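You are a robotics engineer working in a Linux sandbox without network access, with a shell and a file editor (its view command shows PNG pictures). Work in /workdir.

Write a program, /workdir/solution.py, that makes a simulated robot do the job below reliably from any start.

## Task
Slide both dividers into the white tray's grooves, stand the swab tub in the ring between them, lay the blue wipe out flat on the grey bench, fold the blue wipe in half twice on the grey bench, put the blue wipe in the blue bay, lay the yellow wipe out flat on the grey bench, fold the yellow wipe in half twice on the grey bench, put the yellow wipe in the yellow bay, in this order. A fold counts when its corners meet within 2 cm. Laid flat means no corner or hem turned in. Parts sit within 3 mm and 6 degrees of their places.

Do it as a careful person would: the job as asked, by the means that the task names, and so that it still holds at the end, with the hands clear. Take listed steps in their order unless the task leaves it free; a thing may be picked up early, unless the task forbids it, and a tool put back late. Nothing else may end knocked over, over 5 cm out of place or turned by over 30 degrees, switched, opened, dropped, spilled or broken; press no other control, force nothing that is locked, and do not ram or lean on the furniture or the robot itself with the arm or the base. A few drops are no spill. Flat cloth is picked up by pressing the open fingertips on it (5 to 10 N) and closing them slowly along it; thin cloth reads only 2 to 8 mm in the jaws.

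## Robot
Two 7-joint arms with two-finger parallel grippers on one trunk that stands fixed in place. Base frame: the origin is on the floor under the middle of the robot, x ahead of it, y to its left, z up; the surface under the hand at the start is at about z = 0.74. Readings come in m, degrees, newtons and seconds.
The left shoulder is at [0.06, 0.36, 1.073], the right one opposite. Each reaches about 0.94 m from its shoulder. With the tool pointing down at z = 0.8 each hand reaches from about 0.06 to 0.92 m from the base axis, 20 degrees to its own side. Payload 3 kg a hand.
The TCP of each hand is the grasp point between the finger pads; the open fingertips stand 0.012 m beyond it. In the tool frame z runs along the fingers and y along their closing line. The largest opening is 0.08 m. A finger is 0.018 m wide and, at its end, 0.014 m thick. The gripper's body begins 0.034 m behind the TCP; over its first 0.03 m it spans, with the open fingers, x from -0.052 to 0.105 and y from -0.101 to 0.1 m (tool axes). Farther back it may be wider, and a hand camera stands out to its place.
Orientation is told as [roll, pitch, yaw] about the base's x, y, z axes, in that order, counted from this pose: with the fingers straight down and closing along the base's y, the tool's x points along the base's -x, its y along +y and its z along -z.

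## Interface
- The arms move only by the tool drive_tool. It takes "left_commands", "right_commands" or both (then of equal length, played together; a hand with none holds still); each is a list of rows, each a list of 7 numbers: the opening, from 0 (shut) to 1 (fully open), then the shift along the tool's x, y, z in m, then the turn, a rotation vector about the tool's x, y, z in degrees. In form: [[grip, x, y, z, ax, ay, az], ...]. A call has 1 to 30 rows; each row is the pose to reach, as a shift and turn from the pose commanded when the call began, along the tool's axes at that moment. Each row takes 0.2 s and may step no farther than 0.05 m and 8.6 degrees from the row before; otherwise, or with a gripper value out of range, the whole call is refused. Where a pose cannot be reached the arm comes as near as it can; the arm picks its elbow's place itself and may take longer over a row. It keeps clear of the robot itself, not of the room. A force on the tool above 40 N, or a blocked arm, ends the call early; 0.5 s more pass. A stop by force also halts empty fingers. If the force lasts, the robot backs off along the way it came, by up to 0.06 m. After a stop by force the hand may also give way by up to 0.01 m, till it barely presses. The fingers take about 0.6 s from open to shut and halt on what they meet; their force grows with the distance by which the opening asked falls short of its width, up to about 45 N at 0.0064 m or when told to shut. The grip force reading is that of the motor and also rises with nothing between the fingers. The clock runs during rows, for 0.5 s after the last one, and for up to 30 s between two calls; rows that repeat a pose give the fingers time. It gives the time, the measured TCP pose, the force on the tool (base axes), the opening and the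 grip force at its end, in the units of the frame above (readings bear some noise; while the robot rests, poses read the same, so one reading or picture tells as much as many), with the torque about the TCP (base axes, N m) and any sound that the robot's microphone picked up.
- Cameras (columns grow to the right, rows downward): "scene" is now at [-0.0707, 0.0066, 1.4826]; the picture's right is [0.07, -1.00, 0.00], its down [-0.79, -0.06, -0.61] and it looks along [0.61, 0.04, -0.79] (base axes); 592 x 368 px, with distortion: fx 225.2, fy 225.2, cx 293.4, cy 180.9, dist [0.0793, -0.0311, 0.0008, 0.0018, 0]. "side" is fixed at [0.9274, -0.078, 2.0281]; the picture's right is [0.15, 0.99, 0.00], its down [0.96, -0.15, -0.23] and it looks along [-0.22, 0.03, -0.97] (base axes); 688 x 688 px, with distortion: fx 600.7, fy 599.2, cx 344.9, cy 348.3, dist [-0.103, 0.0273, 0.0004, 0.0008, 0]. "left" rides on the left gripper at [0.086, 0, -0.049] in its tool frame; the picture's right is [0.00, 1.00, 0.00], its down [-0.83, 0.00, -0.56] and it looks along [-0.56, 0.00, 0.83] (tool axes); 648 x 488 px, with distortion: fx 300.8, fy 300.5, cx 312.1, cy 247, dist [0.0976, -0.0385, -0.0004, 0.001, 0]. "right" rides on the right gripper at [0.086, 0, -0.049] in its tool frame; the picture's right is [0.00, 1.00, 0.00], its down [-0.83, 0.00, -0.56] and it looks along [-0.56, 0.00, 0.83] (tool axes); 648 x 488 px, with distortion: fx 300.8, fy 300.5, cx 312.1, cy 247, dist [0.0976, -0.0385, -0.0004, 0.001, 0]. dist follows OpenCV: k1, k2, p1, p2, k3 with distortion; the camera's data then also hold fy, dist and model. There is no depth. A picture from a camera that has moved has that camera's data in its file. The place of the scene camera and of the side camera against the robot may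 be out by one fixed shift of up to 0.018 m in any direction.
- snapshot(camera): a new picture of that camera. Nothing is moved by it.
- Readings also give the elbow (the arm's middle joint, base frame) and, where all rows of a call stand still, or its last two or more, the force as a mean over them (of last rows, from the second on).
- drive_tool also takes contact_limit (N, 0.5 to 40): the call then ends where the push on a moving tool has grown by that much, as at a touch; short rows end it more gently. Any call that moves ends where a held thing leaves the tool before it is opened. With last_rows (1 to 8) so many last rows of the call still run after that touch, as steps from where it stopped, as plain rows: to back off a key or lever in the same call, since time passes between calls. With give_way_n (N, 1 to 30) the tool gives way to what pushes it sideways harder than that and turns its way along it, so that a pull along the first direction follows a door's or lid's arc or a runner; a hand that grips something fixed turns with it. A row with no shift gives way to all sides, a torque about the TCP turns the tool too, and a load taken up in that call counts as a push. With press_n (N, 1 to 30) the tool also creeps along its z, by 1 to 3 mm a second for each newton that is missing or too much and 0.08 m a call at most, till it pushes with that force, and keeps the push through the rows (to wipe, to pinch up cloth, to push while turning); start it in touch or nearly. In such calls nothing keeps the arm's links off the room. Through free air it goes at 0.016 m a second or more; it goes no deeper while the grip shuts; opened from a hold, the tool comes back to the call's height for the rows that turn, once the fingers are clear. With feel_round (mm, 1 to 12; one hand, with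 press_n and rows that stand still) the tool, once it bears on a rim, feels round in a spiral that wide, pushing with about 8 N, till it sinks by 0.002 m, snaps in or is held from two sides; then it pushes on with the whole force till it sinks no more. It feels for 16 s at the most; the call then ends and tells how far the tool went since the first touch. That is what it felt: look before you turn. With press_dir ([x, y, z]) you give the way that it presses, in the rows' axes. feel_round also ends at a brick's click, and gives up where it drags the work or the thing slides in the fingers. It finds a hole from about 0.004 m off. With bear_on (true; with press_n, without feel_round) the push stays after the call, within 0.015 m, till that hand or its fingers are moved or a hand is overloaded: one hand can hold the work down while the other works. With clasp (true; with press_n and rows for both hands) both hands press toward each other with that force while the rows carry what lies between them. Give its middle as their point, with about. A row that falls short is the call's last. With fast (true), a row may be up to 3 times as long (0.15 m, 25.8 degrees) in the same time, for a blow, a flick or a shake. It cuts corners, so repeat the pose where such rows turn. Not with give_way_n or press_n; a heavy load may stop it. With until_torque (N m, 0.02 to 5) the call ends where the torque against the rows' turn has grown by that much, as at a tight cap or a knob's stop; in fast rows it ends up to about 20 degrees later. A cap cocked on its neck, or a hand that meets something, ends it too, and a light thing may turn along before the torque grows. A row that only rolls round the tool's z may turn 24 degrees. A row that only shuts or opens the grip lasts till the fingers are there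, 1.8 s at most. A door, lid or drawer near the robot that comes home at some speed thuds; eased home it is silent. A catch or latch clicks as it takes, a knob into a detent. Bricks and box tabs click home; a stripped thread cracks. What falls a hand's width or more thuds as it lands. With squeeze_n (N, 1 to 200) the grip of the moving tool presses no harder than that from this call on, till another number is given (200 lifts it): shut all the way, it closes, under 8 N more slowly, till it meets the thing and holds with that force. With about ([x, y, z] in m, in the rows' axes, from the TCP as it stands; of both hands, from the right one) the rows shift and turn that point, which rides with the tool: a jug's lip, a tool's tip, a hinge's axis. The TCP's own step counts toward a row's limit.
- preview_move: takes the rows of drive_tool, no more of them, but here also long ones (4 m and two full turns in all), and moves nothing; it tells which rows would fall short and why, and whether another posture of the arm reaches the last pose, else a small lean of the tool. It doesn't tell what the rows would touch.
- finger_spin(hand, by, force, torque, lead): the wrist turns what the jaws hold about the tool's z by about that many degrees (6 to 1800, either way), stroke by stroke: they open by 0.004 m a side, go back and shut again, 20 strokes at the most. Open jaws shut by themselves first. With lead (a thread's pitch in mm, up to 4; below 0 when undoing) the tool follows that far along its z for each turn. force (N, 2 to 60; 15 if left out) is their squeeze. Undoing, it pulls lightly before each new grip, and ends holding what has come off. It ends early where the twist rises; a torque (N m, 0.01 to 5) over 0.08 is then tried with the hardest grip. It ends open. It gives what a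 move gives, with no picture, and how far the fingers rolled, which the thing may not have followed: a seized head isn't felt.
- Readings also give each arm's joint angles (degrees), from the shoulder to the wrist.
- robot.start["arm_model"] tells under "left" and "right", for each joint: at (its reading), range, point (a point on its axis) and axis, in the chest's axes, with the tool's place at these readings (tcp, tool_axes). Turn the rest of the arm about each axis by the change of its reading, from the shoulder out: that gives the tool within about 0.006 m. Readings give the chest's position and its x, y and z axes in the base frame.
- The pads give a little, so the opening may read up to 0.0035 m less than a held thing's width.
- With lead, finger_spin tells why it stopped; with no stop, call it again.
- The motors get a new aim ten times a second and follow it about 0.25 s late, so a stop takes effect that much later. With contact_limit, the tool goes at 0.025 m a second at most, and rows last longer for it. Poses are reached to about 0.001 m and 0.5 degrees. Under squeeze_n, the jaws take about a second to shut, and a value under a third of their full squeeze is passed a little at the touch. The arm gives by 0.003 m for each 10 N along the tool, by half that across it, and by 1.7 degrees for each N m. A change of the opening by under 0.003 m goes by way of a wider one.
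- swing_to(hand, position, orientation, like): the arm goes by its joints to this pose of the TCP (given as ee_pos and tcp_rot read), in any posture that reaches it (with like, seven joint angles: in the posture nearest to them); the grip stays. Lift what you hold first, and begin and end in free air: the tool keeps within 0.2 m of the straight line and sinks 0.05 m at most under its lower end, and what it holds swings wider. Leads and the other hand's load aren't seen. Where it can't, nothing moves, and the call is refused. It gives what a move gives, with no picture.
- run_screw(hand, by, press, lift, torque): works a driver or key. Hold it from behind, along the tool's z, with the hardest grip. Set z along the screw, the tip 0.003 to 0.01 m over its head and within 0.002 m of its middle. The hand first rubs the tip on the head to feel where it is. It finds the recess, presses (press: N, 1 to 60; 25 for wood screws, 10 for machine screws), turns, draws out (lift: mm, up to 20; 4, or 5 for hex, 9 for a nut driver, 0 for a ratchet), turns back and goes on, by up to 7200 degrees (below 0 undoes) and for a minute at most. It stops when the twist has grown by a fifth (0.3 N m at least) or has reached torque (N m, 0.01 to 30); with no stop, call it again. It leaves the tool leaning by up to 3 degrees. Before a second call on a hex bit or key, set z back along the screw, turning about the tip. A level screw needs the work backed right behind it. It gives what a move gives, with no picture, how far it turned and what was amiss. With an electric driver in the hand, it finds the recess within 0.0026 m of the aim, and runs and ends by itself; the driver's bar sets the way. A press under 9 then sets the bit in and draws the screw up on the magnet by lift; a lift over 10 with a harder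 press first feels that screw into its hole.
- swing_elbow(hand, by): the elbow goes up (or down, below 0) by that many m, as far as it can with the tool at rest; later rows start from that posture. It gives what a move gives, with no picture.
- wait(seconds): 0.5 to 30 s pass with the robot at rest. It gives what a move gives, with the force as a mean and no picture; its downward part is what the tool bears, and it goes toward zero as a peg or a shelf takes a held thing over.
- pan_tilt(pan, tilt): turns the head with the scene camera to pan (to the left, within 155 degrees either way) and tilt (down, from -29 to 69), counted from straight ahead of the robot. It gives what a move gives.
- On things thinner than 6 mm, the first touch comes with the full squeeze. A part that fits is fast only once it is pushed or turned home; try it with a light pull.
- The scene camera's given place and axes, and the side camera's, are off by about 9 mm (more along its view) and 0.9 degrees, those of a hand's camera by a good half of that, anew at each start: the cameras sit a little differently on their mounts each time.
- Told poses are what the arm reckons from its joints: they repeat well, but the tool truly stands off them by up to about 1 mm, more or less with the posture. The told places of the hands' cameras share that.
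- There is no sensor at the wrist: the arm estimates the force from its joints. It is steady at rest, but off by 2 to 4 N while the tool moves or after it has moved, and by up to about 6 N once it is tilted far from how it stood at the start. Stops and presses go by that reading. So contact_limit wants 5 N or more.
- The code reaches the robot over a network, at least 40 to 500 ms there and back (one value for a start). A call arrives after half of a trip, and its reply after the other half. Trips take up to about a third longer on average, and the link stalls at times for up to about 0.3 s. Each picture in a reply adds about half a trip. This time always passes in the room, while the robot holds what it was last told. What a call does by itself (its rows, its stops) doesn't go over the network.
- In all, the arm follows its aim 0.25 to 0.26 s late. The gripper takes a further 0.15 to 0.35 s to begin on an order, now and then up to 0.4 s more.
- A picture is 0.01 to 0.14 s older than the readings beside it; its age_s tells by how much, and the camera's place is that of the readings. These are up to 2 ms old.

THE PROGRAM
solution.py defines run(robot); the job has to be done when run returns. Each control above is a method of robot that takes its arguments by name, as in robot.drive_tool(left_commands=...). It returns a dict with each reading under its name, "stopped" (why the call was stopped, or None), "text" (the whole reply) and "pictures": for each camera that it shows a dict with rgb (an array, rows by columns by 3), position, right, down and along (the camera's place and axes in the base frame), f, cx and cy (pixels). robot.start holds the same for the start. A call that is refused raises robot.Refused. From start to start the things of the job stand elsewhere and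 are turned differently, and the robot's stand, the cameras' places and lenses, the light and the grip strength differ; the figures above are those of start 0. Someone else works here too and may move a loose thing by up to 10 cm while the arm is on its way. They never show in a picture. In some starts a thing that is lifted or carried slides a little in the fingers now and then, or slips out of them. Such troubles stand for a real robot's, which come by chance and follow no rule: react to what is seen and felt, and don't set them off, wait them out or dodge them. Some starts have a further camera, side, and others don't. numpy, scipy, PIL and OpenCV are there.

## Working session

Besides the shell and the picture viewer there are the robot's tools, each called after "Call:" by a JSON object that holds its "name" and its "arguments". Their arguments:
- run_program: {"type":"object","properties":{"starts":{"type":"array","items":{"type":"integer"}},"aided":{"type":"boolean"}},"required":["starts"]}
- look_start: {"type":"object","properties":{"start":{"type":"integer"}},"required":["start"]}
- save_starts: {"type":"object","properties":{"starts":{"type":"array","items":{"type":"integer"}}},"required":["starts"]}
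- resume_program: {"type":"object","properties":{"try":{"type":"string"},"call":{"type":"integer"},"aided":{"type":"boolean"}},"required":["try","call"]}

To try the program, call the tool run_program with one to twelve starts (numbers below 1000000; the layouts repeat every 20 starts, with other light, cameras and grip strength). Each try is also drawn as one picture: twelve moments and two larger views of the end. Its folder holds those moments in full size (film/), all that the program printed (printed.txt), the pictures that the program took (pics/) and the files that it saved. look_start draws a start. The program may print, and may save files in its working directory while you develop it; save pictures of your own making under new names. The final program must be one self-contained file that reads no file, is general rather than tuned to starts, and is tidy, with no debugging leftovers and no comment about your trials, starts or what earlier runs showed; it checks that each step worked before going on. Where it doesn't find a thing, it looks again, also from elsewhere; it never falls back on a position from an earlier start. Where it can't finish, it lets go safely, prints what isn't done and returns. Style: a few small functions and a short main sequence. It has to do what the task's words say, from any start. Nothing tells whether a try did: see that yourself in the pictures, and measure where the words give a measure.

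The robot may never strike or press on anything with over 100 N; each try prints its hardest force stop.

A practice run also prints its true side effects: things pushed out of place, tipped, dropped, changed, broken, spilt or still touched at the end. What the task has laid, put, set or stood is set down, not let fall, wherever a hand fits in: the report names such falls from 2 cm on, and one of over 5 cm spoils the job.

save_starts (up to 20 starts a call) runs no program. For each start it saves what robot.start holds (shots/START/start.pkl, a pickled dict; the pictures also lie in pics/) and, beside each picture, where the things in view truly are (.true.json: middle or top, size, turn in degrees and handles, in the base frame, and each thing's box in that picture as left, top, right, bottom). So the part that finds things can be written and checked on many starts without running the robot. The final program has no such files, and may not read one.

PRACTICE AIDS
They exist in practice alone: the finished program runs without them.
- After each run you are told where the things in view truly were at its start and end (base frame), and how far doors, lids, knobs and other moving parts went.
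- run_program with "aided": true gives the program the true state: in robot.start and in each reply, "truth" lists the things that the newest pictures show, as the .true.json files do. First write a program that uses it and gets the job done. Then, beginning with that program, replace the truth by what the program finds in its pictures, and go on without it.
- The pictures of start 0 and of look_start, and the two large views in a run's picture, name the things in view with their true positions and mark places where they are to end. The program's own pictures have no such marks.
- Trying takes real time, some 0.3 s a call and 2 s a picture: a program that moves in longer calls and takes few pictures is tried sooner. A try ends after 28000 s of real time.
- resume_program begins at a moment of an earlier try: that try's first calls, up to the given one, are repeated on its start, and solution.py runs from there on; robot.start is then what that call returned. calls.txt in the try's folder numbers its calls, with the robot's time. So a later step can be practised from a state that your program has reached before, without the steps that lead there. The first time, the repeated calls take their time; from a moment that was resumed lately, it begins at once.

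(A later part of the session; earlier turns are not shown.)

```bash
cd /workdir; ls; wc -l src/*.py; cat mk.sh mkfinal.sh; cat src/a_core.py
```

```text
__pycache__
dev
flat.sh
mk.sh
mkfinal.sh
pics
runs
seen.sh
sh.sh
shots
solution.py
src
src_v1
src_v10
src_v2
src_v3
src_v4
src_v5
src_v6
src_v7
src_v8
src_v9
start0
tr.sh
v
  319 src/a_core.py
  280 src/b_parts.py
  106 src/c_see.py
  295 src/d_cloth.py
  202 src/e_fold.py
   30 src/f_main.py
 1232 total
#!/bin/bash
cd /workdir; cat src/[a-y]_*.py dev/harness.py $(for f in "$@"; do echo dev/$f; done) > solution.py; python3 -m py_compile solution.py; date
#!/bin/bash
cd /workdir; cat src/[a-y]_*.py | grep -v "# DEV" > solution.py; python3 -m py_compile solution.py; python3 -m pyflakes solution.py 2>/dev/null; wc -l solution.py; date
"""Stocks a cleaning-kit tray: two dividers, a swab tub and two folded wipes."""
from contextlib import suppress
from itertools import product

import cv2
import numpy as np
from scipy.ndimage import gaussian_filter1d, minimum_filter1d
from scipy.optimize import least_squares
from scipy.spatial import ConvexHull
from scipy.spatial.transform import Rotation

HANDS = ("left", "right")
SIDE = {"left": 1, "right": -1}
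SHOULDER = {hand: np.array([0.06, 0.36 * SIDE[hand], 1.073]) for hand in HANDS}
UP = np.array([0.0, 0.0, 1.0])
BENCH = 0.74            # height of the bench top
FINGERTIP = 0.012       # fingertips beyond the TCP
OPEN = 0.08             # largest opening of a hand


class Failed(Exception):
    """A step that could not be done."""


# ---------------------------------------------------------------- geometry

def unit(v):
    return np.asarray(v, float) / (np.linalg.norm(v, axis=-1, keepdims=True) + 1e-12)


def gap(a, b):
    return np.linalg.norm(np.asarray(a)[..., :2] - np.asarray(b)[..., :2], axis=-1)


def heading(v):
    return np.degrees(np.arctan2(v[1], v[0]))


def way(angle):
    return np.array([np.cos(np.radians(angle)), np.sin(np.radians(angle)), 0.0])


def wrap(angle, period=360):
    return (angle + period / 2) % period - period / 2


def at_height(p, z):
    return np.array([p[0], p[1], z], float)


def frame(position, yaw=0.0, pitch=0.0, roll=0.0):
    pose = np.eye(4)
    pose[:3, :3] = Rotation.from_euler("xyz", [roll, pitch, yaw], degrees=True).as_matrix()
    pose[:3, 3] = position
    return pose


FINGERS_DOWN = np.diag([-1.0, 1.0, -1.0, 1.0])


def tool(position, yaw=0.0, pitch=0.0, roll=0.0):
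    """A pose of the TCP; with no angles its fingers point down and close along y."""
    return frame(position, yaw, pitch, roll) @ FINGERS_DOWN


def shifted(pose, by):
    return frame(by) @ pose


def nudged(pose, by):
    """The pose shifted and turned (rotation vector) in its own axes."""
    change = frame(by[:3])
    change[:3, :3] = Rotation.from_rotvec(by[3:]).as_matrix()
    return pose @ change


def placed(pose, points):
    return np.asarray(points, float) @ pose[:3, :3].T + pose[:3, 3]


def box(xs, ys, zs):
    return np.array(list(product(xs, ys, zs)), float)


def disc(radius, z=0.0, count=32):
    turn = np.linspace(0, 2 * np.pi, count, endpoint=False)
    return np.c_[radius * np.cos(turn), radius * np.sin(turn), np.full(count, z)]


# ---------------------------------------------------------------- pictures

CONTRAST = {"blue": (-1, 0, 1), "yellow": (0.5, 0.5, -1), "red": (1, -1, 0), "green": (-0.5, 1, -0.5)}


class View:
    """A picture with its camera; fix is the error of the camera's told pose."""

    def __init__(self, picture, fix):
        self.lens = np.array([[picture["f"], 0, picture["cx"]],
                              [0, picture.get("fy", picture["f"]), picture["cy"]], [0, 0, 1.0]])
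        self.dist = np.asarray(picture.get("dist", np.zeros(5)), float)
        self.told = frame(picture["position"])
        axes = np.array([picture["right"], picture["down"], picture["along"]], float).T
        self.told[:3, :3] = Rotation.from_matrix(axes).as_matrix()
        self.pose = nudged(self.told, fix)
        rgb = np.asarray(picture["rgb"], np.float32) + 8
        ratios = (rgb / rgb[..., 1:2])[::4, ::4].reshape(-1, 3)
        greys = ratios[np.ptp(ratios, axis=1) < 0.25]
        self.rgb = rgb / np.median(greys if len(greys) else ratios, axis=0)

    def rays(self, pixels):
        flat = cv2.undistortPointsIter(np.asarray(pixels, float).reshape(-1, 1, 2), self.lens,
                                       self.dist, None, None, (3, 30, 1e-6))[:, 0]
        return np.c_[flat, np.ones(len(flat))]

    def on_plane(self, pixels, z):
        eye, ways = self.pose[:3, 3], self.rays(pixels) @ self.pose[:3, :3].T
        return eye + ways * ((z - eye[2]) / np.minimum(ways[:, 2:], -0.05))

    def pixels(self, points):
        seen = placed(np.linalg.inv(self.pose), points)
        x, y = np.moveaxis(seen[..., :2] / np.maximum(seen[..., 2:], 1e-3), -1, 0)
        k1, k2, p1, p2, k3 = self.dist
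        r = np.minimum(x * x + y * y, 2.5)
        bend = 1 + r * (k1 + r * (k2 + r * k3))
        bent = np.stack([x * bend + 2 * p1 * x * y + p2 * (r + 2 * x * x),
                         y * bend + 2 * p2 * x * y + p1 * (r + 2 * y * y)], -1)
        return bent * np.diag(self.lens)[:2] + self.lens[:2, 2]

    def mask(self, colour):
        light = np.log(cv2.GaussianBlur(self.rgb, (0, 0), 0.8))
        red, blue = light[..., 0] - light[..., 1], light[..., 2] - light[..., 1]
        return {"blue": (blue - red > 0.18) & (blue > 0.02) & (red < -0.04),
                "yellow": (blue < -0.2) & (red > -0.04) & (red < -blue),
                "red": red - np.abs(blue) > 0.22,
                "green": (red < -0.22) & (blue < -0.1)}[colour]

    def cover(self, colour):
        """How much of each pixel the colour fills, from 0 to 1."""
        tint = cv2.GaussianBlur(self.rgb @ np.float32(CONTRAST[colour]) / self.rgb.sum(2), (0, 0), 0.8)
        mask = self.mask(colour)
        full = np.median(tint[mask]) if mask.any() else 1.0
        return np.float32(np.clip(tint / full, 0, 1) * cv2.dilate(np.uint8(mask), np.ones((3, 3))))

    def blobs(self, colour, least=12):
        """The connected patches of a colour as masks, the largest first."""
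        _, labels, stats, _ = cv2.connectedComponentsWithStats(self.mask(colour).astype(np.uint8))
        order = 1 + np.argsort(-stats[1:, cv2.CC_STAT_AREA])
        return [labels == k for k in order[:12] if stats[k, cv2.CC_STAT_AREA] >= least]

    def middle(self, blob, z):
        return self.on_plane(np.argwhere(blob).mean(0)[::-1], z)[0]

    def area(self, blob, z):
        return cv2.contourArea(np.float32(self.on_plane(outline(blob), z)[:, :2]))

    def edge(self, blob, colour):
        """Rays through the outline of a patch, to a fraction of a pixel."""
        rim = outline(blob)
        along = unit(np.roll(rim, -3, 0) - np.roll(rim, 3, 0))
        outward = np.c_[-along[:, 1], along[:, 0]]
        probes = (rim[:, None] + np.linspace(-3, 3, 25)[:, None] * outward[:, None]).astype(np.float32)
        profile = cv2.remap(self.rgb @ np.float32(CONTRAST[colour]), probes, None, cv2.INTER_LINEAR)
        profile -= profile[:, -3:].mean(1, keepdims=True)
        step = np.maximum(profile[:, :3].mean(1), 1e-3)
        offset = np.clip(profile / step[:, None], 0, 1).sum(1) / 4 - 3.125
        keep = (rim > 4).all(1) & (rim < np.array(blob.shape[::-1]) - 5).all(1) & (step > np.median(step) / 2)
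        return self.rays(rim + offset[:, None] * outward)[keep][::2]


def outline(mask):
    contours = cv2.findContours(mask.astype(np.uint8), cv2.RETR_EXTERNAL, cv2.CHAIN_APPROX_NONE)[0]
    return max(contours, key=cv2.contourArea)[:, 0].astype(float)


def misfit(camera, rays, solids):
    """By how many pixels each ray passes outside the silhouette of convex solids."""
    gaps = []
    for solid in solids:
        seen = placed(np.linalg.inv(camera), solid)
        sides = ConvexHull(seen[:, :2] / np.maximum(seen[:, 2:], 0.01), qhull_options="QJ").equations
        gaps.append((rays @ sides.T).max(1))
    return 300 * np.min(gaps, axis=0)


def solve(residuals, spread):
    """Robust fit of parameters expected within spread of zero; gives them and the share that fits."""
    spread = np.asarray(spread, float)
    x = np.ones(len(spread))
    for scale in (8.0, 2.0, 0.7):
        x = least_squares(lambda x: np.r_[residuals((x - 1) * spread), x - 1], x, loss="cauchy",
                          f_scale=scale, diff_step=1e-4, max_nfev=15, ftol=1e-4).x
    return (x - 1) * spread, np.mean(np.abs(residuals((x - 1) * spread)) < 1.5)


# ---------------------------------------------------------------- the robot

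class Rig:
    """The robot, moved by poses in the base frame, with what it has learnt of its cameras and of the tray."""

    def __init__(self, robot):
        self.robot = robot
        self.state = robot.start
        self.fix = {camera: np.zeros(6) for camera in HANDS + ("scene",)}
        self.tray = None
        self.opening = {hand: min(self.width(hand), OPEN) for hand in HANDS}

    def pose(self, hand):
        roll, pitch, yaw = self.state[hand + "_tcp_rot"]
        return tool(self.state[hand + "_ee_pos"], yaw, pitch, roll)

    def place(self, hand):
        return self.pose(hand)[:3, 3]

    def width(self, hand):
        return self.state[hand + "_gripper_width"]

    def force(self, hand):
        return np.array(self.state[hand + "_force"])

    def look(self, camera):
        return View(self.robot.snapshot(camera=camera)["pictures"][camera], self.fix[camera])

    def follow(self, *stations, step=0.04, **options):
        """Leads the hands through stations, each a pose for every hand; gives why it stopped early, if it did."""
        marks = {hand: np.array([coordinates(hand, pose) for pose in [self.pose(hand), *(s[hand] for s in stations)]])
                 for hand in stations[0]}
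        legs = np.abs(np.diff(list(marks.values()), axis=1))
        counts = np.maximum(np.linalg.norm(legs[..., :3], axis=2) / step, legs[..., 3:].sum(2) / 8.4)
        ends = np.r_[0, np.cumsum(np.maximum(1, np.ceil(counts.max(0))))]
        rows = {hand: [tool(c[:3], *c[3:]) for c in
                       np.transpose([np.interp(np.arange(ends[-1] + 1), ends, m) for m in marks[hand].T])]
                for hand in marks}
        for first in range(0, int(ends[-1]), 30):
            commands = {hand + "_commands": [row(self.opening[hand], poses[first], pose)
                                             for pose in poses[first + 1:first + 31]]
                        for hand, poses in rows.items()}
            self.state = self.robot.drive_tool(**commands, **options)
            if self.state["stopped"]:
                break
        return self.state["stopped"]

    def move(self, hand, *poses, **options):
        return self.follow(*({hand: pose} for pose in poses), **options)

    def grip(self, hands, opening, rows=1, **options):
        """Brings the fingers of the hands to an opening, over so many rows."""
        commands = {}
        for hand in hands:
            widths = np.linspace(self.opening[hand], opening, rows + 1)[1:]
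            commands[hand + "_commands"] = [row(width, np.eye(4), np.eye(4)) for width in widths]
            self.opening[hand] = opening
        self.state = self.robot.drive_tool(**commands, **options)

    def gather(self, hands, step, rise=0.0):
        """Shuts the fingers slowly and without pauses, rising toward the end; gives why it stopped early, if it did."""
        rows = max(2, int(max(map(self.width, hands)) / step))
        self.state = self.robot.drive_tool(**{
            hand + "_commands": [row(width, self.pose(hand), shifted(self.pose(hand), [0, 0.0002 * (k % 2), np.interp(width, V.get("span", (0.012, 0.028)), (rise, 0))]))
                                 for k, width in enumerate(np.linspace(self.width(hand), 0, rows + 1))][1:] for hand in hands})
        self.opening.update(dict.fromkeys(hands, 0.0))
        return self.state["stopped"]

    def untwist(self, hand, pose):
        """Swings the arm to a pose in the posture that it had at the start, if there is a way."""
        x, y, z, yaw, pitch, roll = coordinates(hand, pose).tolist()
        with suppress(self.robot.Refused):
            self.state = self.robot.swing_to(hand=hand, position=[x, y, z], orientation=[roll, pitch, yaw],
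                                             like=list(self.robot.start[hand + "_joint angles"]))

    def travel(self, hand, pose, clear=0.15):
        """Goes to a pose by way of a height that is clear of the things on the bench."""
        ends = [self.pose(hand), pose]
        over = [shifted(end, UP * max(0.0, BENCH + clear - end[2, 3])) for end in ends]
        stopped = self.move(hand, *over, pose)
        return not stopped and np.linalg.norm(self.place(hand) - pose[:3, 3]) < 0.006


def coordinates(hand, pose):
    """Position, yaw, pitch and roll of a tool pose, the yaw within the wrist's range."""
    roll, pitch, yaw = Rotation.from_matrix((pose @ FINGERS_DOWN)[:3, :3]).as_euler("xyz", degrees=True)
    middle = -55 * SIDE[hand]
    return np.r_[pose[:3, 3], middle + wrap(yaw - middle), pitch, roll]


def row(opening, start, pose):
    change = np.linalg.inv(start) @ pose
    turn = Rotation.from_matrix(change[:3, :3]).as_rotvec(degrees=True)
    return np.r_[np.clip(opening / OPEN, 0, 1), change[:3, 3], turn].tolist()


def viewpoint(target, distance, yaw, pitch, slant=34):
    """The tool pose whose camera sees the target from that far, at a slant to the fingers."""
    return tool(target, yaw, pitch) @ frame([-0.086, 0, 0.049], 0, -slant) @ frame([0, 0, -distance], 0, slant)


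def stretch(hand, pose):
    """Distance from the shoulder to the wrist; the arm is straight at 0.72."""
    axis = pose[:3, 2]
    arm = pose[:3, 3] - 0.207 * axis - SHOULDER[hand]
    return np.linalg.norm(arm - 0.088 * unit(arm - (arm @ axis) * axis))


def reaching(hand, position, yaw, rise=0.1):
    """The most upright tool pose at a position from which the hand can still rise."""
    for lean in range(0, 55, 5):
        pose = tool(position, yaw, -lean)
        if max(stretch(hand, pose), stretch(hand, shifted(pose, rise * UP))) < 0.69 + lean / 2000:
            break
    return pose


def overlook(hand, target, distance):
    """The steepest pose in reach that shows the target in the part of the picture that the fingers leave free."""
    for pitch in np.arange(np.interp(gap(target, SHOULDER[hand]), (0.36, 0.48), (40, 20)), -35, -5):
        pose = viewpoint(target, distance, heading(target - SHOULDER[hand]), pitch, 22)
        if stretch(hand, pose) < 0.68:
            break
    return pose
```

```bash
cd /workdir; cat src/e_fold.py src/f_main.py
```

```text
# ---------------------------------------------------------------- folding and stowing a wipe

BACK = way(180)
CORNER = 135        # heading of the loose corners of a wipe that has been folded twice
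DEPTH = 0.026       # how far behind those corners the hand holds it


def crease(shape, inset):
    """Middle, half length and facing of the line across the wipe on which the hands take it."""
    (right, left), _ = midlines(shape.quad())
    return (left + right) / 2, max(gap(left, right) / 2 - inset, NEAREST), heading(left - right) - 90


def sight(rig, colour, shape, opening, lean):
    """Brings both hands over the wipe and sees it anew from both sides; gives nothing if it has been moved."""
    middle, _, facing = crease(shape, 0)
    approach(rig, abreast(middle, 0.083, facing, lean=lean), opening, 0.125)
    seen = Shape([rig.look(hand) for hand in HANDS], colour, middle, rig.tray, reach=0.17)
    return seen if gap(seen.quad()[:, None], shape.quad()).min(1).max() < 0.015 else None


def fold(rig, colour, shape, inset, opening, lean=0, **style):
    """Lifts the wipe by its middle line, so that it hangs in half, draws it back up over the bench's edge and
    lowers it; gives the poses over which the hands then hold it, or nothing if they did not get hold of it."""
    n = 1 + (lean > 0); begin(f"F{n}", op=opening, **style); rec("far", shape)  # DEV
    shape = sight(rig, colour, shape, opening, lean)
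    if shape is None:
        return None
    middle, half, facing = crease(shape, inset)
    pair_up(rec("pre", shape, mid=middle, facing=facing + 180), middle, facing + 180, n)  # DEV
    if not take_up(rig, abreast(middle, half, facing, lean=lean), opening, 0.00175, **style):
        carry(rig, abreast(WORK, 0.1, 0, 0.06, lean))
        return None
    poses = abreast(WORK + [0.08 - 0.65 * half, 0, 0], half, 0, lean=lean)
    over = poses["left"][0, 3] - EDGE + 0.02
    trail(rig, poses, BACK, (0.05, 0.125, 0))
    rec("hang")  # DEV
    trail(rig, poses, BACK, (0.07, 0.135, 25), (0.13, 0.135, 50), (over, 0.13, 50), (over, 0.083, 50), step=0.025)
    trail(rig, poses, BACK, (over - 0.055, 0.07, 50), (0.13, 0.052, 48), (0.06, 0.045, 44), (0.04, 0.034, 37), (0.02, 0.018, 25))
    return poses


def nick(rig, shape, opening=0.03, inset=0.012, shut=0.0):
    """Pinches a short crease into the middle of the far hem, where the lower layer is to buckle in the second fold."""
    _, (near, far) = midlines(shape.quad())
    poses = {"left": tool(far - inset * unit(far - near), heading(far - near))}
    approach(rig, poses, opening)
    if shut:
        press(rig, poses, 8)
        rig.grip(poses, shut, 4)
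    else:
        pinch(rig, poses)
    let_go(rig, poses, opening)
    lift_off(rig, poses)


def halve(rig, colour, place):
    """Lays the wipe flat, folds it in half and runs the fingers over the crease; gives its shape."""
    for opening in (0.03, 0.035, 0.035, 0.04):
        shape = lay_flat(rig, colour, place)
        nick(rig, shape)
        poses = fold(rig, colour, shape, 0.022, opening)
        if poses:
            trail(rig, poses, BACK, (0.01, 0.006, 0))
            let_go(rig, poses, 0.035)
            trail(rig, poses, BACK, (0.01, 0.003, 0), (-0.03, 0.003, 0), (-0.03, 0.023, 0), (-0.01, 0.06, 0), step=0.01)
            break
        place = WORK
    shape = survey(rig, colour); rec("post", shape); return shape  # DEV
    return survey(rig, colour)


def turn_lengthwise(rig, colour, shape):
    """Turns the halved wipe till its loose edges are to the left; gives its shape, if it is still even."""
    for _ in range(4):
        if not is_even(shape, 1, 0.01):
            break
        across, _ = sorted(midlines(shape.quad()), key=lambda line: gap(*line))
        facing = wrap(heading(across[1] - across[0]) - 120, 180) + 30
        if -8 < facing < 15 and gap(shape.middle, WORK) < 0.04:
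            return shape
        slide(rig, across.mean(0), 4 - facing)
        shape = survey(rig, colour)
    return None


def quarter(rig, colour, shape):
    """Folds the halved wipe in half again, unless the first fold has gone wrong; gives its shape."""
    for _ in range(3):
        shape = turn_lengthwise(rig, colour, shape)
        if shape is None:
            break
        op, V["span"], rise = V["F2"]()  # DEV
        poses = fold(rig, colour, shape, 0.012, op, 9, force=6, rise=rise)
        RECS[-1]["par"]["span"] = V["span"][1]  # DEV
        if poses:
            let_go(rig, poses, 0.035)
            trail(rig, poses, BACK, (-0.015, 0.018, 25), (-0.02, 0.04, 0), (0, 0.06, 0), step=0.01)
            carry(rig, abreast(WORK, 0.1, 0, 0.06, 9))
            shape = survey(rig, colour, WORK, "right", 0.28); rec("post", shape, back=way(180)); return shape  # DEV
            return survey(rig, colour, WORK, "right", 0.28)
        shape = survey(rig, colour)
    return survey(rig, colour)


def take_corner(rig, shape):
    """Shuts the right hand round the four loose corners, which gathers them, and lifts the wipe if it has them all."""
    quad = shape.quad()
    quad = np.roll(quad, -(quad @ way(CORNER)).argmax(), 0)
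    out = unit(unit(quad[0] - quad[1]) + unit(quad[0] - quad[3]))
    behind = (shape.rim @ out).max() + 0.003 - shape.rim @ out
    rec("pre", shape, back=out, over=quad[0] @ out - (shape.rim @ out).max())  # DEV
    for depth in (DEPTH, DEPTH + 0.012):
        poses = {"right": tool(shape.rim[np.abs(behind - depth) < 0.01].mean(0), heading(out))}
        approach(rig, poses, OPEN)
        pinch(rig, poses, 0.5, 0.003, 0.0039)
        rec("shut", widths=np.array([rig.width("right")]), back=out); RECS[-1]["depth"] = depth  # DEV
        if rig.width("right") > 0.0025:
            trail(rig, poses, -out, (0.012, 0.04, 0), (0.06, 0.16, 0))
            return rig.width("right") > 0.001
        let_go(rig, poses, OPEN)
        lift_off(rig, poses)
    return False


def set_down(rig, corner):
    """Lays the folded wipe down with its loose corners at a frame whose x points out over them, and pats them flat."""
    poses, back, floor = {"right": corner @ tool([-DEPTH, 0, 0])}, -corner[:3, 0], corner[2, 3] - BENCH
    trail(rig, poses, back, (0.045, 0.15, 0), (0.04, 0.085, 0), (0.02, 0.045, -12.5), (0, floor + 0.028, -25), (0, floor + 0.02, -25))
    let_go(rig, poses, 0.035)
    rig.opening["right"] = 0.052
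    trail(rig, poses, back, (0, floor + 0.025, -25), *[(0, 0.045, -12.5)] * 3, (0, 0.08, 0), (0.055, 0.08, 0))
    rec("off", back=-back)  # DEV
    rig.grip(poses, 0.0)
    trail(rig, poses, back, *((behind, floor + height, 0) for behind in (0.05, 0.038, 0.026, 0.013, 0, -0.012)
                              for height in (0.034, 0.012, 0.002, 0.002, 0.034)), (-0.012, 0.06, 0), step=0.022)


def neaten(rig, colour, shape):
    """Gathers the corners of the folded wipe and lays it down again while it is a little uneven; gives its shape."""
    for _ in range(3):
        if is_even(shape, 2) or not is_even(shape, 2, 0.15):
            break
        begin("hop")  # DEV
        if take_corner(rig, shape):
            set_down(rig, frame(WORK + [0, 0.035, 0], CORNER))
        shape = survey(rig, colour, WORK + [0.05, -0.02, 0], "right", 0.28)
        rec("post", shape, back=way(CORNER))  # DEV
    return shape


def put_in_bay(rig, colour):
    """Takes the held wipe high over the tray's parts and lays it in its bay; tells whether it lies well there."""
    side, middle = np.sign(BAY[colour]), placed(rig.tray, [0, BAY[colour], 0])
    corner = rig.tray @ frame([0.06, side * 0.169, 0], side * 45)
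    carry(rig, raised({"right": rig.pose("right")}, 0.2), raised({"right": rig.tray @ tool([0, 0.15, 0])}, 0.25),
          raised({"right": corner @ tool([-0.07, 0, 0])}, 0.25))
    if rig.width("right") < 0.001:
        return False
    set_down(rig, corner)
    rig.travel("right", viewpoint(middle, 0.28, 0, 18, 20))
    shape = Shape([rig.look("right")], colour, middle, z=FLOOR + 0.003, reach=0.13)
    rec("post", shape, back=corner[:3, 0])  # DEV
    return is_even(shape, 2, 0.15)


def take_back(rig, colour):
    """Brings a wipe that lies badly in its bay back to the work place."""
    for ahead in (0, 0.02, -0.02):
        poses = {"right": rig.tray @ tool([ahead, BAY[colour], 0], -90 * np.sign(BAY[colour]))}
        rig.opening["right"] = 0.06
        rig.travel("right", raised(poses, 0.06)["right"])
        pinch(rig, poses, 8, -0.005)
        if rig.width("right") > 0.001:
            lift_off(rig, poses, 0.33)
            trail(rig, {"right": tool(WORK, 90)}, way(0), (0.1, 0.3, 0), (0.04, 0.1, 0), (-0.04, 0.006, 0), step=0.025)
            let_go(rig, poses, 0.05)
            lift_off(rig, poses, 0.06)
            mark("back")  # DEV
            return
        lift_off(rig, poses, 0.14)


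def stow_wipe(rig, colour):
    """Lays a wipe out, folds it and puts it in its bay; begins anew where a step has gone wrong."""
    found = [middle for middle, _ in spot(rig.look("scene"), colour, BENCH + 0.015, 20) if gap(middle, rig.tray[:3, 3]) > 0.22]
    V["colour"] = colour; V["cycle"] = V.get("cycle", -1) + 1; ev("CYCLE")  # DEV
    for place in found[:1] + [WORK] * 7:
        shape = neaten(rig, colour, quarter(rig, colour, halve(rig, colour, place)))
        if not is_even(shape, 2):
            ev("BAD3")  # DEV
            continue
        follow_tray(rig, list(BAY)[list(BAY).index(colour):])
        begin("bay")  # DEV
        if take_corner(rig, survey(rig, colour, shape.middle, "right", 0.28)):
            if put_in_bay(rig, colour):
                rig.move("right", tool([0.56, -0.36, 0.93]))
                return
            take_back(rig, colour)
    raise Failed(f"the {colour} wipe would not stay folded corner on corner")


# ---------------------------------------------------------------- the job

def stand_clear(rig):
    """Sets down whatever the hands still hold, opens them and lifts them clear."""
    laden = [hand for hand in HANDS if rig.opening[hand] == 0 and rig.width(hand) > 0.001]
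    if laden:
        rig.follow(raised({hand: rig.pose(hand) for hand in laden}, 0.006), contact_limit=7)
        rig.grip(laden, 0.055)
    for hand in HANDS:
        if rig.place(hand)[2] < TOUCH + 0.14:
            rig.follow(raised({hand: rig.pose(hand)}, 0.14))


def run(robot):
    rig = Rig(robot)
    steps = [("find the tray", find_tray),
             ("slide both dividers into their grooves", insert_dividers),
             ("stand the swab tub in its ring", stand_tub),
             ("calibrate the left hand's camera", ready_left),
             ("lay out, fold and stow the blue wipe", lambda rig: stow_wipe(rig, "blue")),
             ("lay out, fold and stow the yellow wipe", lambda rig: stow_wipe(rig, "yellow"))]
    try:
        while steps:
            steps[0][1](rig)
            steps.pop(0)
    except (Failed, robot.Refused) as problem:
        print(f"Stopped: {problem}. Not done: {'; '.join(name for name, _ in steps)}.")
    stand_clear(rig)
```

```bash
cd /workdir; cat src/d_cloth.py
```

```text
# ---------------------------------------------------------------- handling a wipe

TOUCH = BENCH + FINGERTIP + 0.002       # height of the TCP with the fingertips on a wipe
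WORK = np.array([0.40, 0.01, BENCH])    # where both arms work freely side by side
NEAREST = 0.046                         # half the least gap between the two TCPs
GIVE = 0.0003                           # of an arm along its tool, for each newton


def raised(poses, height):
    """The poses with the fingertips that high over a wipe."""
    return {hand: shifted(pose, (TOUCH + height - pose[2, 3]) * UP) for hand, pose in poses.items()}


def abreast(middle, half, facing, height=0.0, lean=0.0, toe=(90, 90)):
    """Both hands back to back, each half from the middle and turned in by its toe."""
    pair = frame(at_height(middle, TOUCH + height), facing)
    return {hand: pair @ tool([0, SIDE[hand] * half, 0], -SIDE[hand] * turn, -lean) for hand, turn in zip(HANDS, toe)}


def carry(rig, *stations, step=0.025):
    """Follows the stations, and goes on where a jolt or a slip stops the move."""
    for _ in range(4):
        start = {hand: rig.pose(hand) for hand in stations[0]}
        if not rig.follow(*stations, step=step):
            return
        hand = next(iter(start))
        places = np.array([station[hand][:3, 3] for station in (start, *stations)])
        off = np.linalg.norm(places - rig.place(hand), axis=1)
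        stations = stations[np.argmin(off[:-1] + off[1:] - np.linalg.norm(np.diff(places, axis=0), axis=1)):]
    raise Failed("an arm is blocked")


def approach(rig, poses, opening, height=0.055):
    """Brings the hands over the poses, keeping low where they come near the trunk."""
    rig.opening.update(dict.fromkeys(poses, opening))
    over = raised(poses, height)
    halfway = {}
    for hand, pose in over.items():
        start, end = coordinates(hand, rig.pose(hand)), coordinates(hand, pose)
        middle = (start + end) / 2
        halfway[hand] = tool(middle[:3] - abs(start[2] - end[2]) / 4 * UP, *middle[3:])
    rig.follow(halfway, over)
    return all(gap(rig.place(hand), pose[:3, 3]) < 0.008 for hand, pose in over.items())


def press(rig, poses, force, under=0.0015):
    """Sets the fingertips down with about that force, told by how far the arms give."""
    rig.follow(raised(poses, 0.018))
    aim = raised(poses, -under)
    if rig.follow(aim, step=0.005):
        aim = {hand: rig.pose(hand) for hand in poses}
    bear_down(rig, {hand: force - (rig.place(hand)[2] - aim[hand][2, 3]) / GIVE for hand in poses})


def bear_down(rig, forces):
    rig.follow({hand: shifted(rig.pose(hand), -GIVE * force * UP) for hand, force in forces.items()})


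def lift_off(rig, hands, height=0.05):
    carry(rig, raised({hand: rig.pose(hand) for hand in hands}, height))


def station(rig, hand, pose):
    """Takes an empty hand to a pose; untwists the arm, high over the bench, if it has wound itself up."""
    approach(rig, {hand: pose}, OPEN, pose[2, 3] - TOUCH)
    if np.abs(rig.state[hand + "_joint angles"])[[2, 4]].max() > 38:
        high = pose if pose[2, 3] > 0.9 else shifted(pose, [0.1, 0, 0.12])
        rig.move(hand, high)
        rig.untwist(hand, high)
        rig.move(hand, pose)


def survey(rig, colour, place=WORK, hand="left", distance=0.41):
    """Looks down on the wipe with one hand's camera, the other hand aside."""
    other = HANDS[hand == "left"]
    if gap(rig.place(other), ASIDE[other][:3, 3]) > 0.02:
        station(rig, other, ASIDE[other])
    elsewhere = [(0.62, 0.25), (0.45, 0.05), (0.72, 0.05), (0.5, 0.4)]
    for attempt in range(7):
        station(rig, hand, overlook(hand, at_height(place, BENCH), distance if place[0] < 0.55 else 0.32))
        try:
            shape = Shape([rig.look(hand)], colour, at_height(place, BENCH), rig.tray)
        except Failed:
            if not elsewhere:
                raise
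            place = elsewhere.pop(0)
            continue
        if shape.real.all() or gap(shape.middle, place) < 0.02:
            break
        place = shape.middle
    mark("survey", shape)  # DEV
    return shape


def sides_of(quad):
    return gap(quad, np.roll(quad, -1, 0))


def is_even(shape, folds, slack=0.0):
    """Whether the outline is that of a wipe which lies flat, or is folded corner on corner so many times."""
    quad = shape.quad()
    sizes = np.sort(sides_of(quad)) / WIPE * np.repeat([(1, 1), (2, 1), (2, 2)][folds], 2)
    strays = max(abs(cv2.pointPolygonTest(np.float32(quad[:, :2]), tuple(point[:2]), True)) for point in shape.rim[::3])
    blunt = gap(quad[:, None], shape.rim).min(1).max()
    if shape.share > 0.85 or folds: mark("    even?", folds, round(shape.share, 3), mm(sides_of(quad)), mm(strays), mm(blunt))  # DEV
    return (sizes.min() > (0.963, 0.93, 0.86)[folds] - slack and sizes.max() < 1.06 + slack and shape.share * 2 ** folds > 0.93
            and strays < 0.008 + slack / 20 and blunt < (0.011 if folds else 0.008) + slack / 12)


def midlines(quad):
    """The two lines that join the middles of opposite sides: across from right to left, and along from near to far."""
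    middles = (quad + np.roll(quad, -1, 0)) / 2
    across, along = sorted((middles[::2], middles[1::2]), key=lambda line: abs(unit(line[0] - line[1])[0]))
    return across[across[:, 1].argsort()], along[along[:, 0].argsort()]


def drag(rig, grab, yaw, opening, *path):
    """Presses the left fingertips on the wipe and slides it along a path of places, each with a turn."""
    poses = {"left": tool(grab, yaw)}
    approach(rig, poses, opening, 0.07)
    press(rig, poses, 5)
    z = rig.place("left")[2]
    carry(rig, *({"left": tool(at_height(goal, z), yaw + turn)} for goal, turn in path), step=0.02)
    lift_off(rig, poses, 0.07)


def slide(rig, grab, turn):
    """Turns the wipe as a whole and brings it to the work place."""
    yaw = (heading(grab - SHOULDER["left"]) + heading(WORK - SHOULDER["left"]) - turn) / 2
    drag(rig, grab, yaw, OPEN, (WORK, turn))
    mark("slide", round(turn), round(gap(grab, WORK), 2))  # DEV


def fetch(rig, shape):
    """Slides the wipe to the work place, first toward the robot and so clear of the other wipe."""
    grab = shape.inside(shape.middle + 0.3 * way(-120), 0.018)
    yaw = heading(grab + WORK - 2 * SHOULDER["left"])
    drag(rig, grab, yaw, 0.015, ((0.46, max(grab[1], 0.03)), 0), (WORK - [0.06, 0.08, 0], 0))
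    mark("fetch")  # DEV


def swing(shape, grab, turn):
    """The path on which a drag turns the wipe about its middle at the work place."""
    return [(placed(frame(WORK, part), grab - shape.middle), part) for part in np.linspace(0, turn, 4)[1:]]


def scrape(rig, shape, outward):
    """Slides one side of the wipe over the bench's edge and back, which hangs and scrapes its folds out."""
    depth, opening = (0.04, 0.05) if shape.share > 0.6 else (0.025, 0.02)
    grab, turn = shape.inside(shape.middle - 0.06 * way(outward), depth), wrap(180 - outward)
    path = swing(shape, grab, turn)
    y = path[-1][0][1]
    drag(rig, grab, -55 - turn / 2, opening, *path, ((EDGE + 0.04, y), turn), ((WORK[0] + 0.06, y), turn))
    mark("scrape", round(outward))  # DEV


def skew(shape):
    """The ends of the wipe's shorter diagonal, the left one first, and by how much it is shorter."""
    short, long = sorted((shape.tips()[k::2] for k in (0, 1)), key=lambda ends: gap(*ends))
    return short[np.argsort(-short[:, 1])], gap(*long) - gap(*short)


def astride(ends, inset):
    """A pose for each hand on a diagonal, inside its end, and the way from the right to the left one."""
    along = unit(ends[0] - ends[1])
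    return {hand: tool(end - SIDE[hand] * inset * along, heading(end - SHOULDER[hand]), -10) for hand, end in zip(HANDS, ends)}, along


def apart(poses, by):
    return {hand: shifted(pose, SIDE[hand] * by) for hand, pose in poses.items()}


def square_up(rig, ends, shortfall):
    """Draws the shorter diagonal of the flat wipe out with a fingertip on either end."""
    poses, along = astride(ends, 0.035)
    approach(rig, poses, 0.0)
    press(rig, poses, 5)
    rig.follow(apart({hand: rig.pose(hand) for hand in HANDS}, (0.001 + shortfall / 1.9) * along), step=0.003)
    lift_off(rig, poses, 0.06)
    mark("square", round(1000 * shortfall))  # DEV


def stroke(rig, shape):
    """Strokes the bluntest corner of the wipe outward while the other hand holds the wipe down."""
    ends = np.roll(shape.quad(), -gap(shape.quad(), shape.tips()).argmax(), 0)[::2]
    hand, other = HANDS if ends[0, 1] > ends[1, 1] else HANDS[::-1]
    poses, along = astride(ends[::SIDE[hand]], 0.055)
    approach(rig, poses, 0.0)
    press(rig, {other: poses[other]}, 5)
    trail(rig, {hand: poses[hand]}, SIDE[hand] * along, (0, 0.02, 0), (0, 0.002, 0), (0.065, 0.002, 0), step=0.006)
    lift_off(rig, poses, 0.06)
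    mark("stroke")  # DEV


def pinch(rig, poses, force=8, under=0.0015, step=0.0032, rise=0.0):
    """Presses the open fingertips on the wipe and shuts them along it."""
    press(rig, poses, force, under)
    for _ in range(4):
        if not rig.gather(poses, step, rise):
            break
        bear_down(rig, dict.fromkeys(poses, force))
    rig.grip(poses, 0.0)


def let_go(rig, hands, opening):
    """Opens the fingers along the wipe, which smooths out the pinch."""
    rig.grip(hands, opening, 2)
    if rig.state["stopped"]:
        rig.grip(hands, opening)


def take_up(rig, poses, opening, least, **style):
    """Pinches the wipe and lifts it a little; lets go again unless each hold reads at least so thick."""
    if not approach(rig, poses, opening):
        mark("unreached")  # DEV
        return False
    pinch(rig, poses, **style)
    rec("shut", widths=np.array(list(map(rig.width, poses))))  # DEV
    if min(map(rig.width, poses)) > least:
        carry(rig, raised(poses, 0.04), step=0.012)
        if min(map(rig.width, poses)) > least:
            return True
        carry(rig, raised(poses, 0), step=0.012)
    mark("missed", np.array(list(map(rig.width, poses))))  # DEV
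    let_go(rig, poses, opening)
    lift_off(rig, poses)
    return False


def tilted(pose, toward, angle):
    """The pose with the fingers swung by an angle toward a level direction."""
    return nudged(pose, np.r_[0, 0, 0, np.radians(angle) * np.cross(toward, UP) @ pose[:3, :3]])


def trail(rig, poses, back, *path, step=0.018):
    """Leads the hands along a path: how far back from the poses, how high, and how far the fingers swing back."""
    carry(rig, *(raised({hand: shifted(tilted(pose, back, tilt), behind * back) for hand, pose in poses.items()}, height)
                 for behind, height, tilt in path), step=step)


def spread(rig, shape, holds):
    """Lifts the wipe by two holds, so that its folds fall open, and trails it down again."""
    begin("two"); rec("pre", shape, holds=holds)  # DEV
    middle, half, facing = holds.mean(0), max(gap(*holds) / 2, NEAREST), heading(holds[1] - holds[0]) + 90
    turn = wrap(4 - facing, 180)
    if abs(turn) > 11 or gap(middle, WORK) > 0.06:
        goal = WORK - 0.04 * way(facing + turn)
        drag(rig, middle, wrap(facing + 55 + turn / 2, 180) - 55 - turn / 2, 0.07, *swing(shape, middle, turn)[:2], (goal, turn))
        middle, facing = goal, facing + turn
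    lean = 9 * (half < 0.08)
    if take_up(rig, abreast(middle, half, wrap(facing, 180), lean=lean), 0.032, 0.001):
        poses = abreast(WORK - [0.08, 0, 0], half, 0, lean=lean)
        trail(rig, poses, way(0), (0.11, 0.12, 0), (0.21, 0.25, 0), step=0.025)
        trail(rig, poses, way(0), (0.21, 0.21, 0), (0.135, 0.13, 0), (0.06, 0.055, 0), (0, 0.006, 0), step=0.022)
        let_go(rig, poses, 0.04)
        lift_off(rig, poses, 0.06)
    carry(rig, abreast(WORK, half + 0.05, 0, 0.07, lean))
    mark("two", RECS[-1].get("shut", {}).get("widths", ""))  # DEV


def lay_flat(rig, colour, place):
    """Brings the wipe to the work place and opens it there, square to the robot; gives its shape."""
    shape = survey(rig, colour, place)
    before, stalls, pulls = shape.share, 0, 0
    for _ in range(45):
        if gap(shape.middle, WORK) > 0.15:
            fetch(rig, shape)
            before = 0
        elif is_even(shape, 0, 0.004 * min(stalls, 5)):
            (right, left), _ = midlines(shape.quad())
            turn, before = 94 - heading(left - right), 0
            if abs(turn) > 11 or gap(shape.middle, WORK) > 0.035:
                slide(rig, shape.middle, turn)
            elif skew(shape)[1] > 0.003 + 0.001 * pulls:
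                square_up(rig, *skew(shape))
                pulls += 1
            else:
                return shape
        elif 1 - shape.share < 0.9 * (1 - before):
            scrape(rig, shape, shape.lack())
            before = shape.share
        elif shape.share > 0.93 and stalls % 2:
            stroke(rig, shape)
            stalls += 1
        elif shape.share > 0.8 and stalls % 5 < 4 or not shape.hems():
            scrape(rig, shape, 90 + wrap(shape.lack(), 90))
            before, stalls = shape.share, stalls + 1
        else:
            hems = shape.hems()
            spread(rig, shape, hems[(0, 0, 1, 0, 2)[stalls % 5] % len(hems)])
            before, stalls = min(shape.share, 0.55), stalls + 1
        shape = survey(rig, colour)
    raise Failed(f"the {colour} wipe would not lie flat")
```

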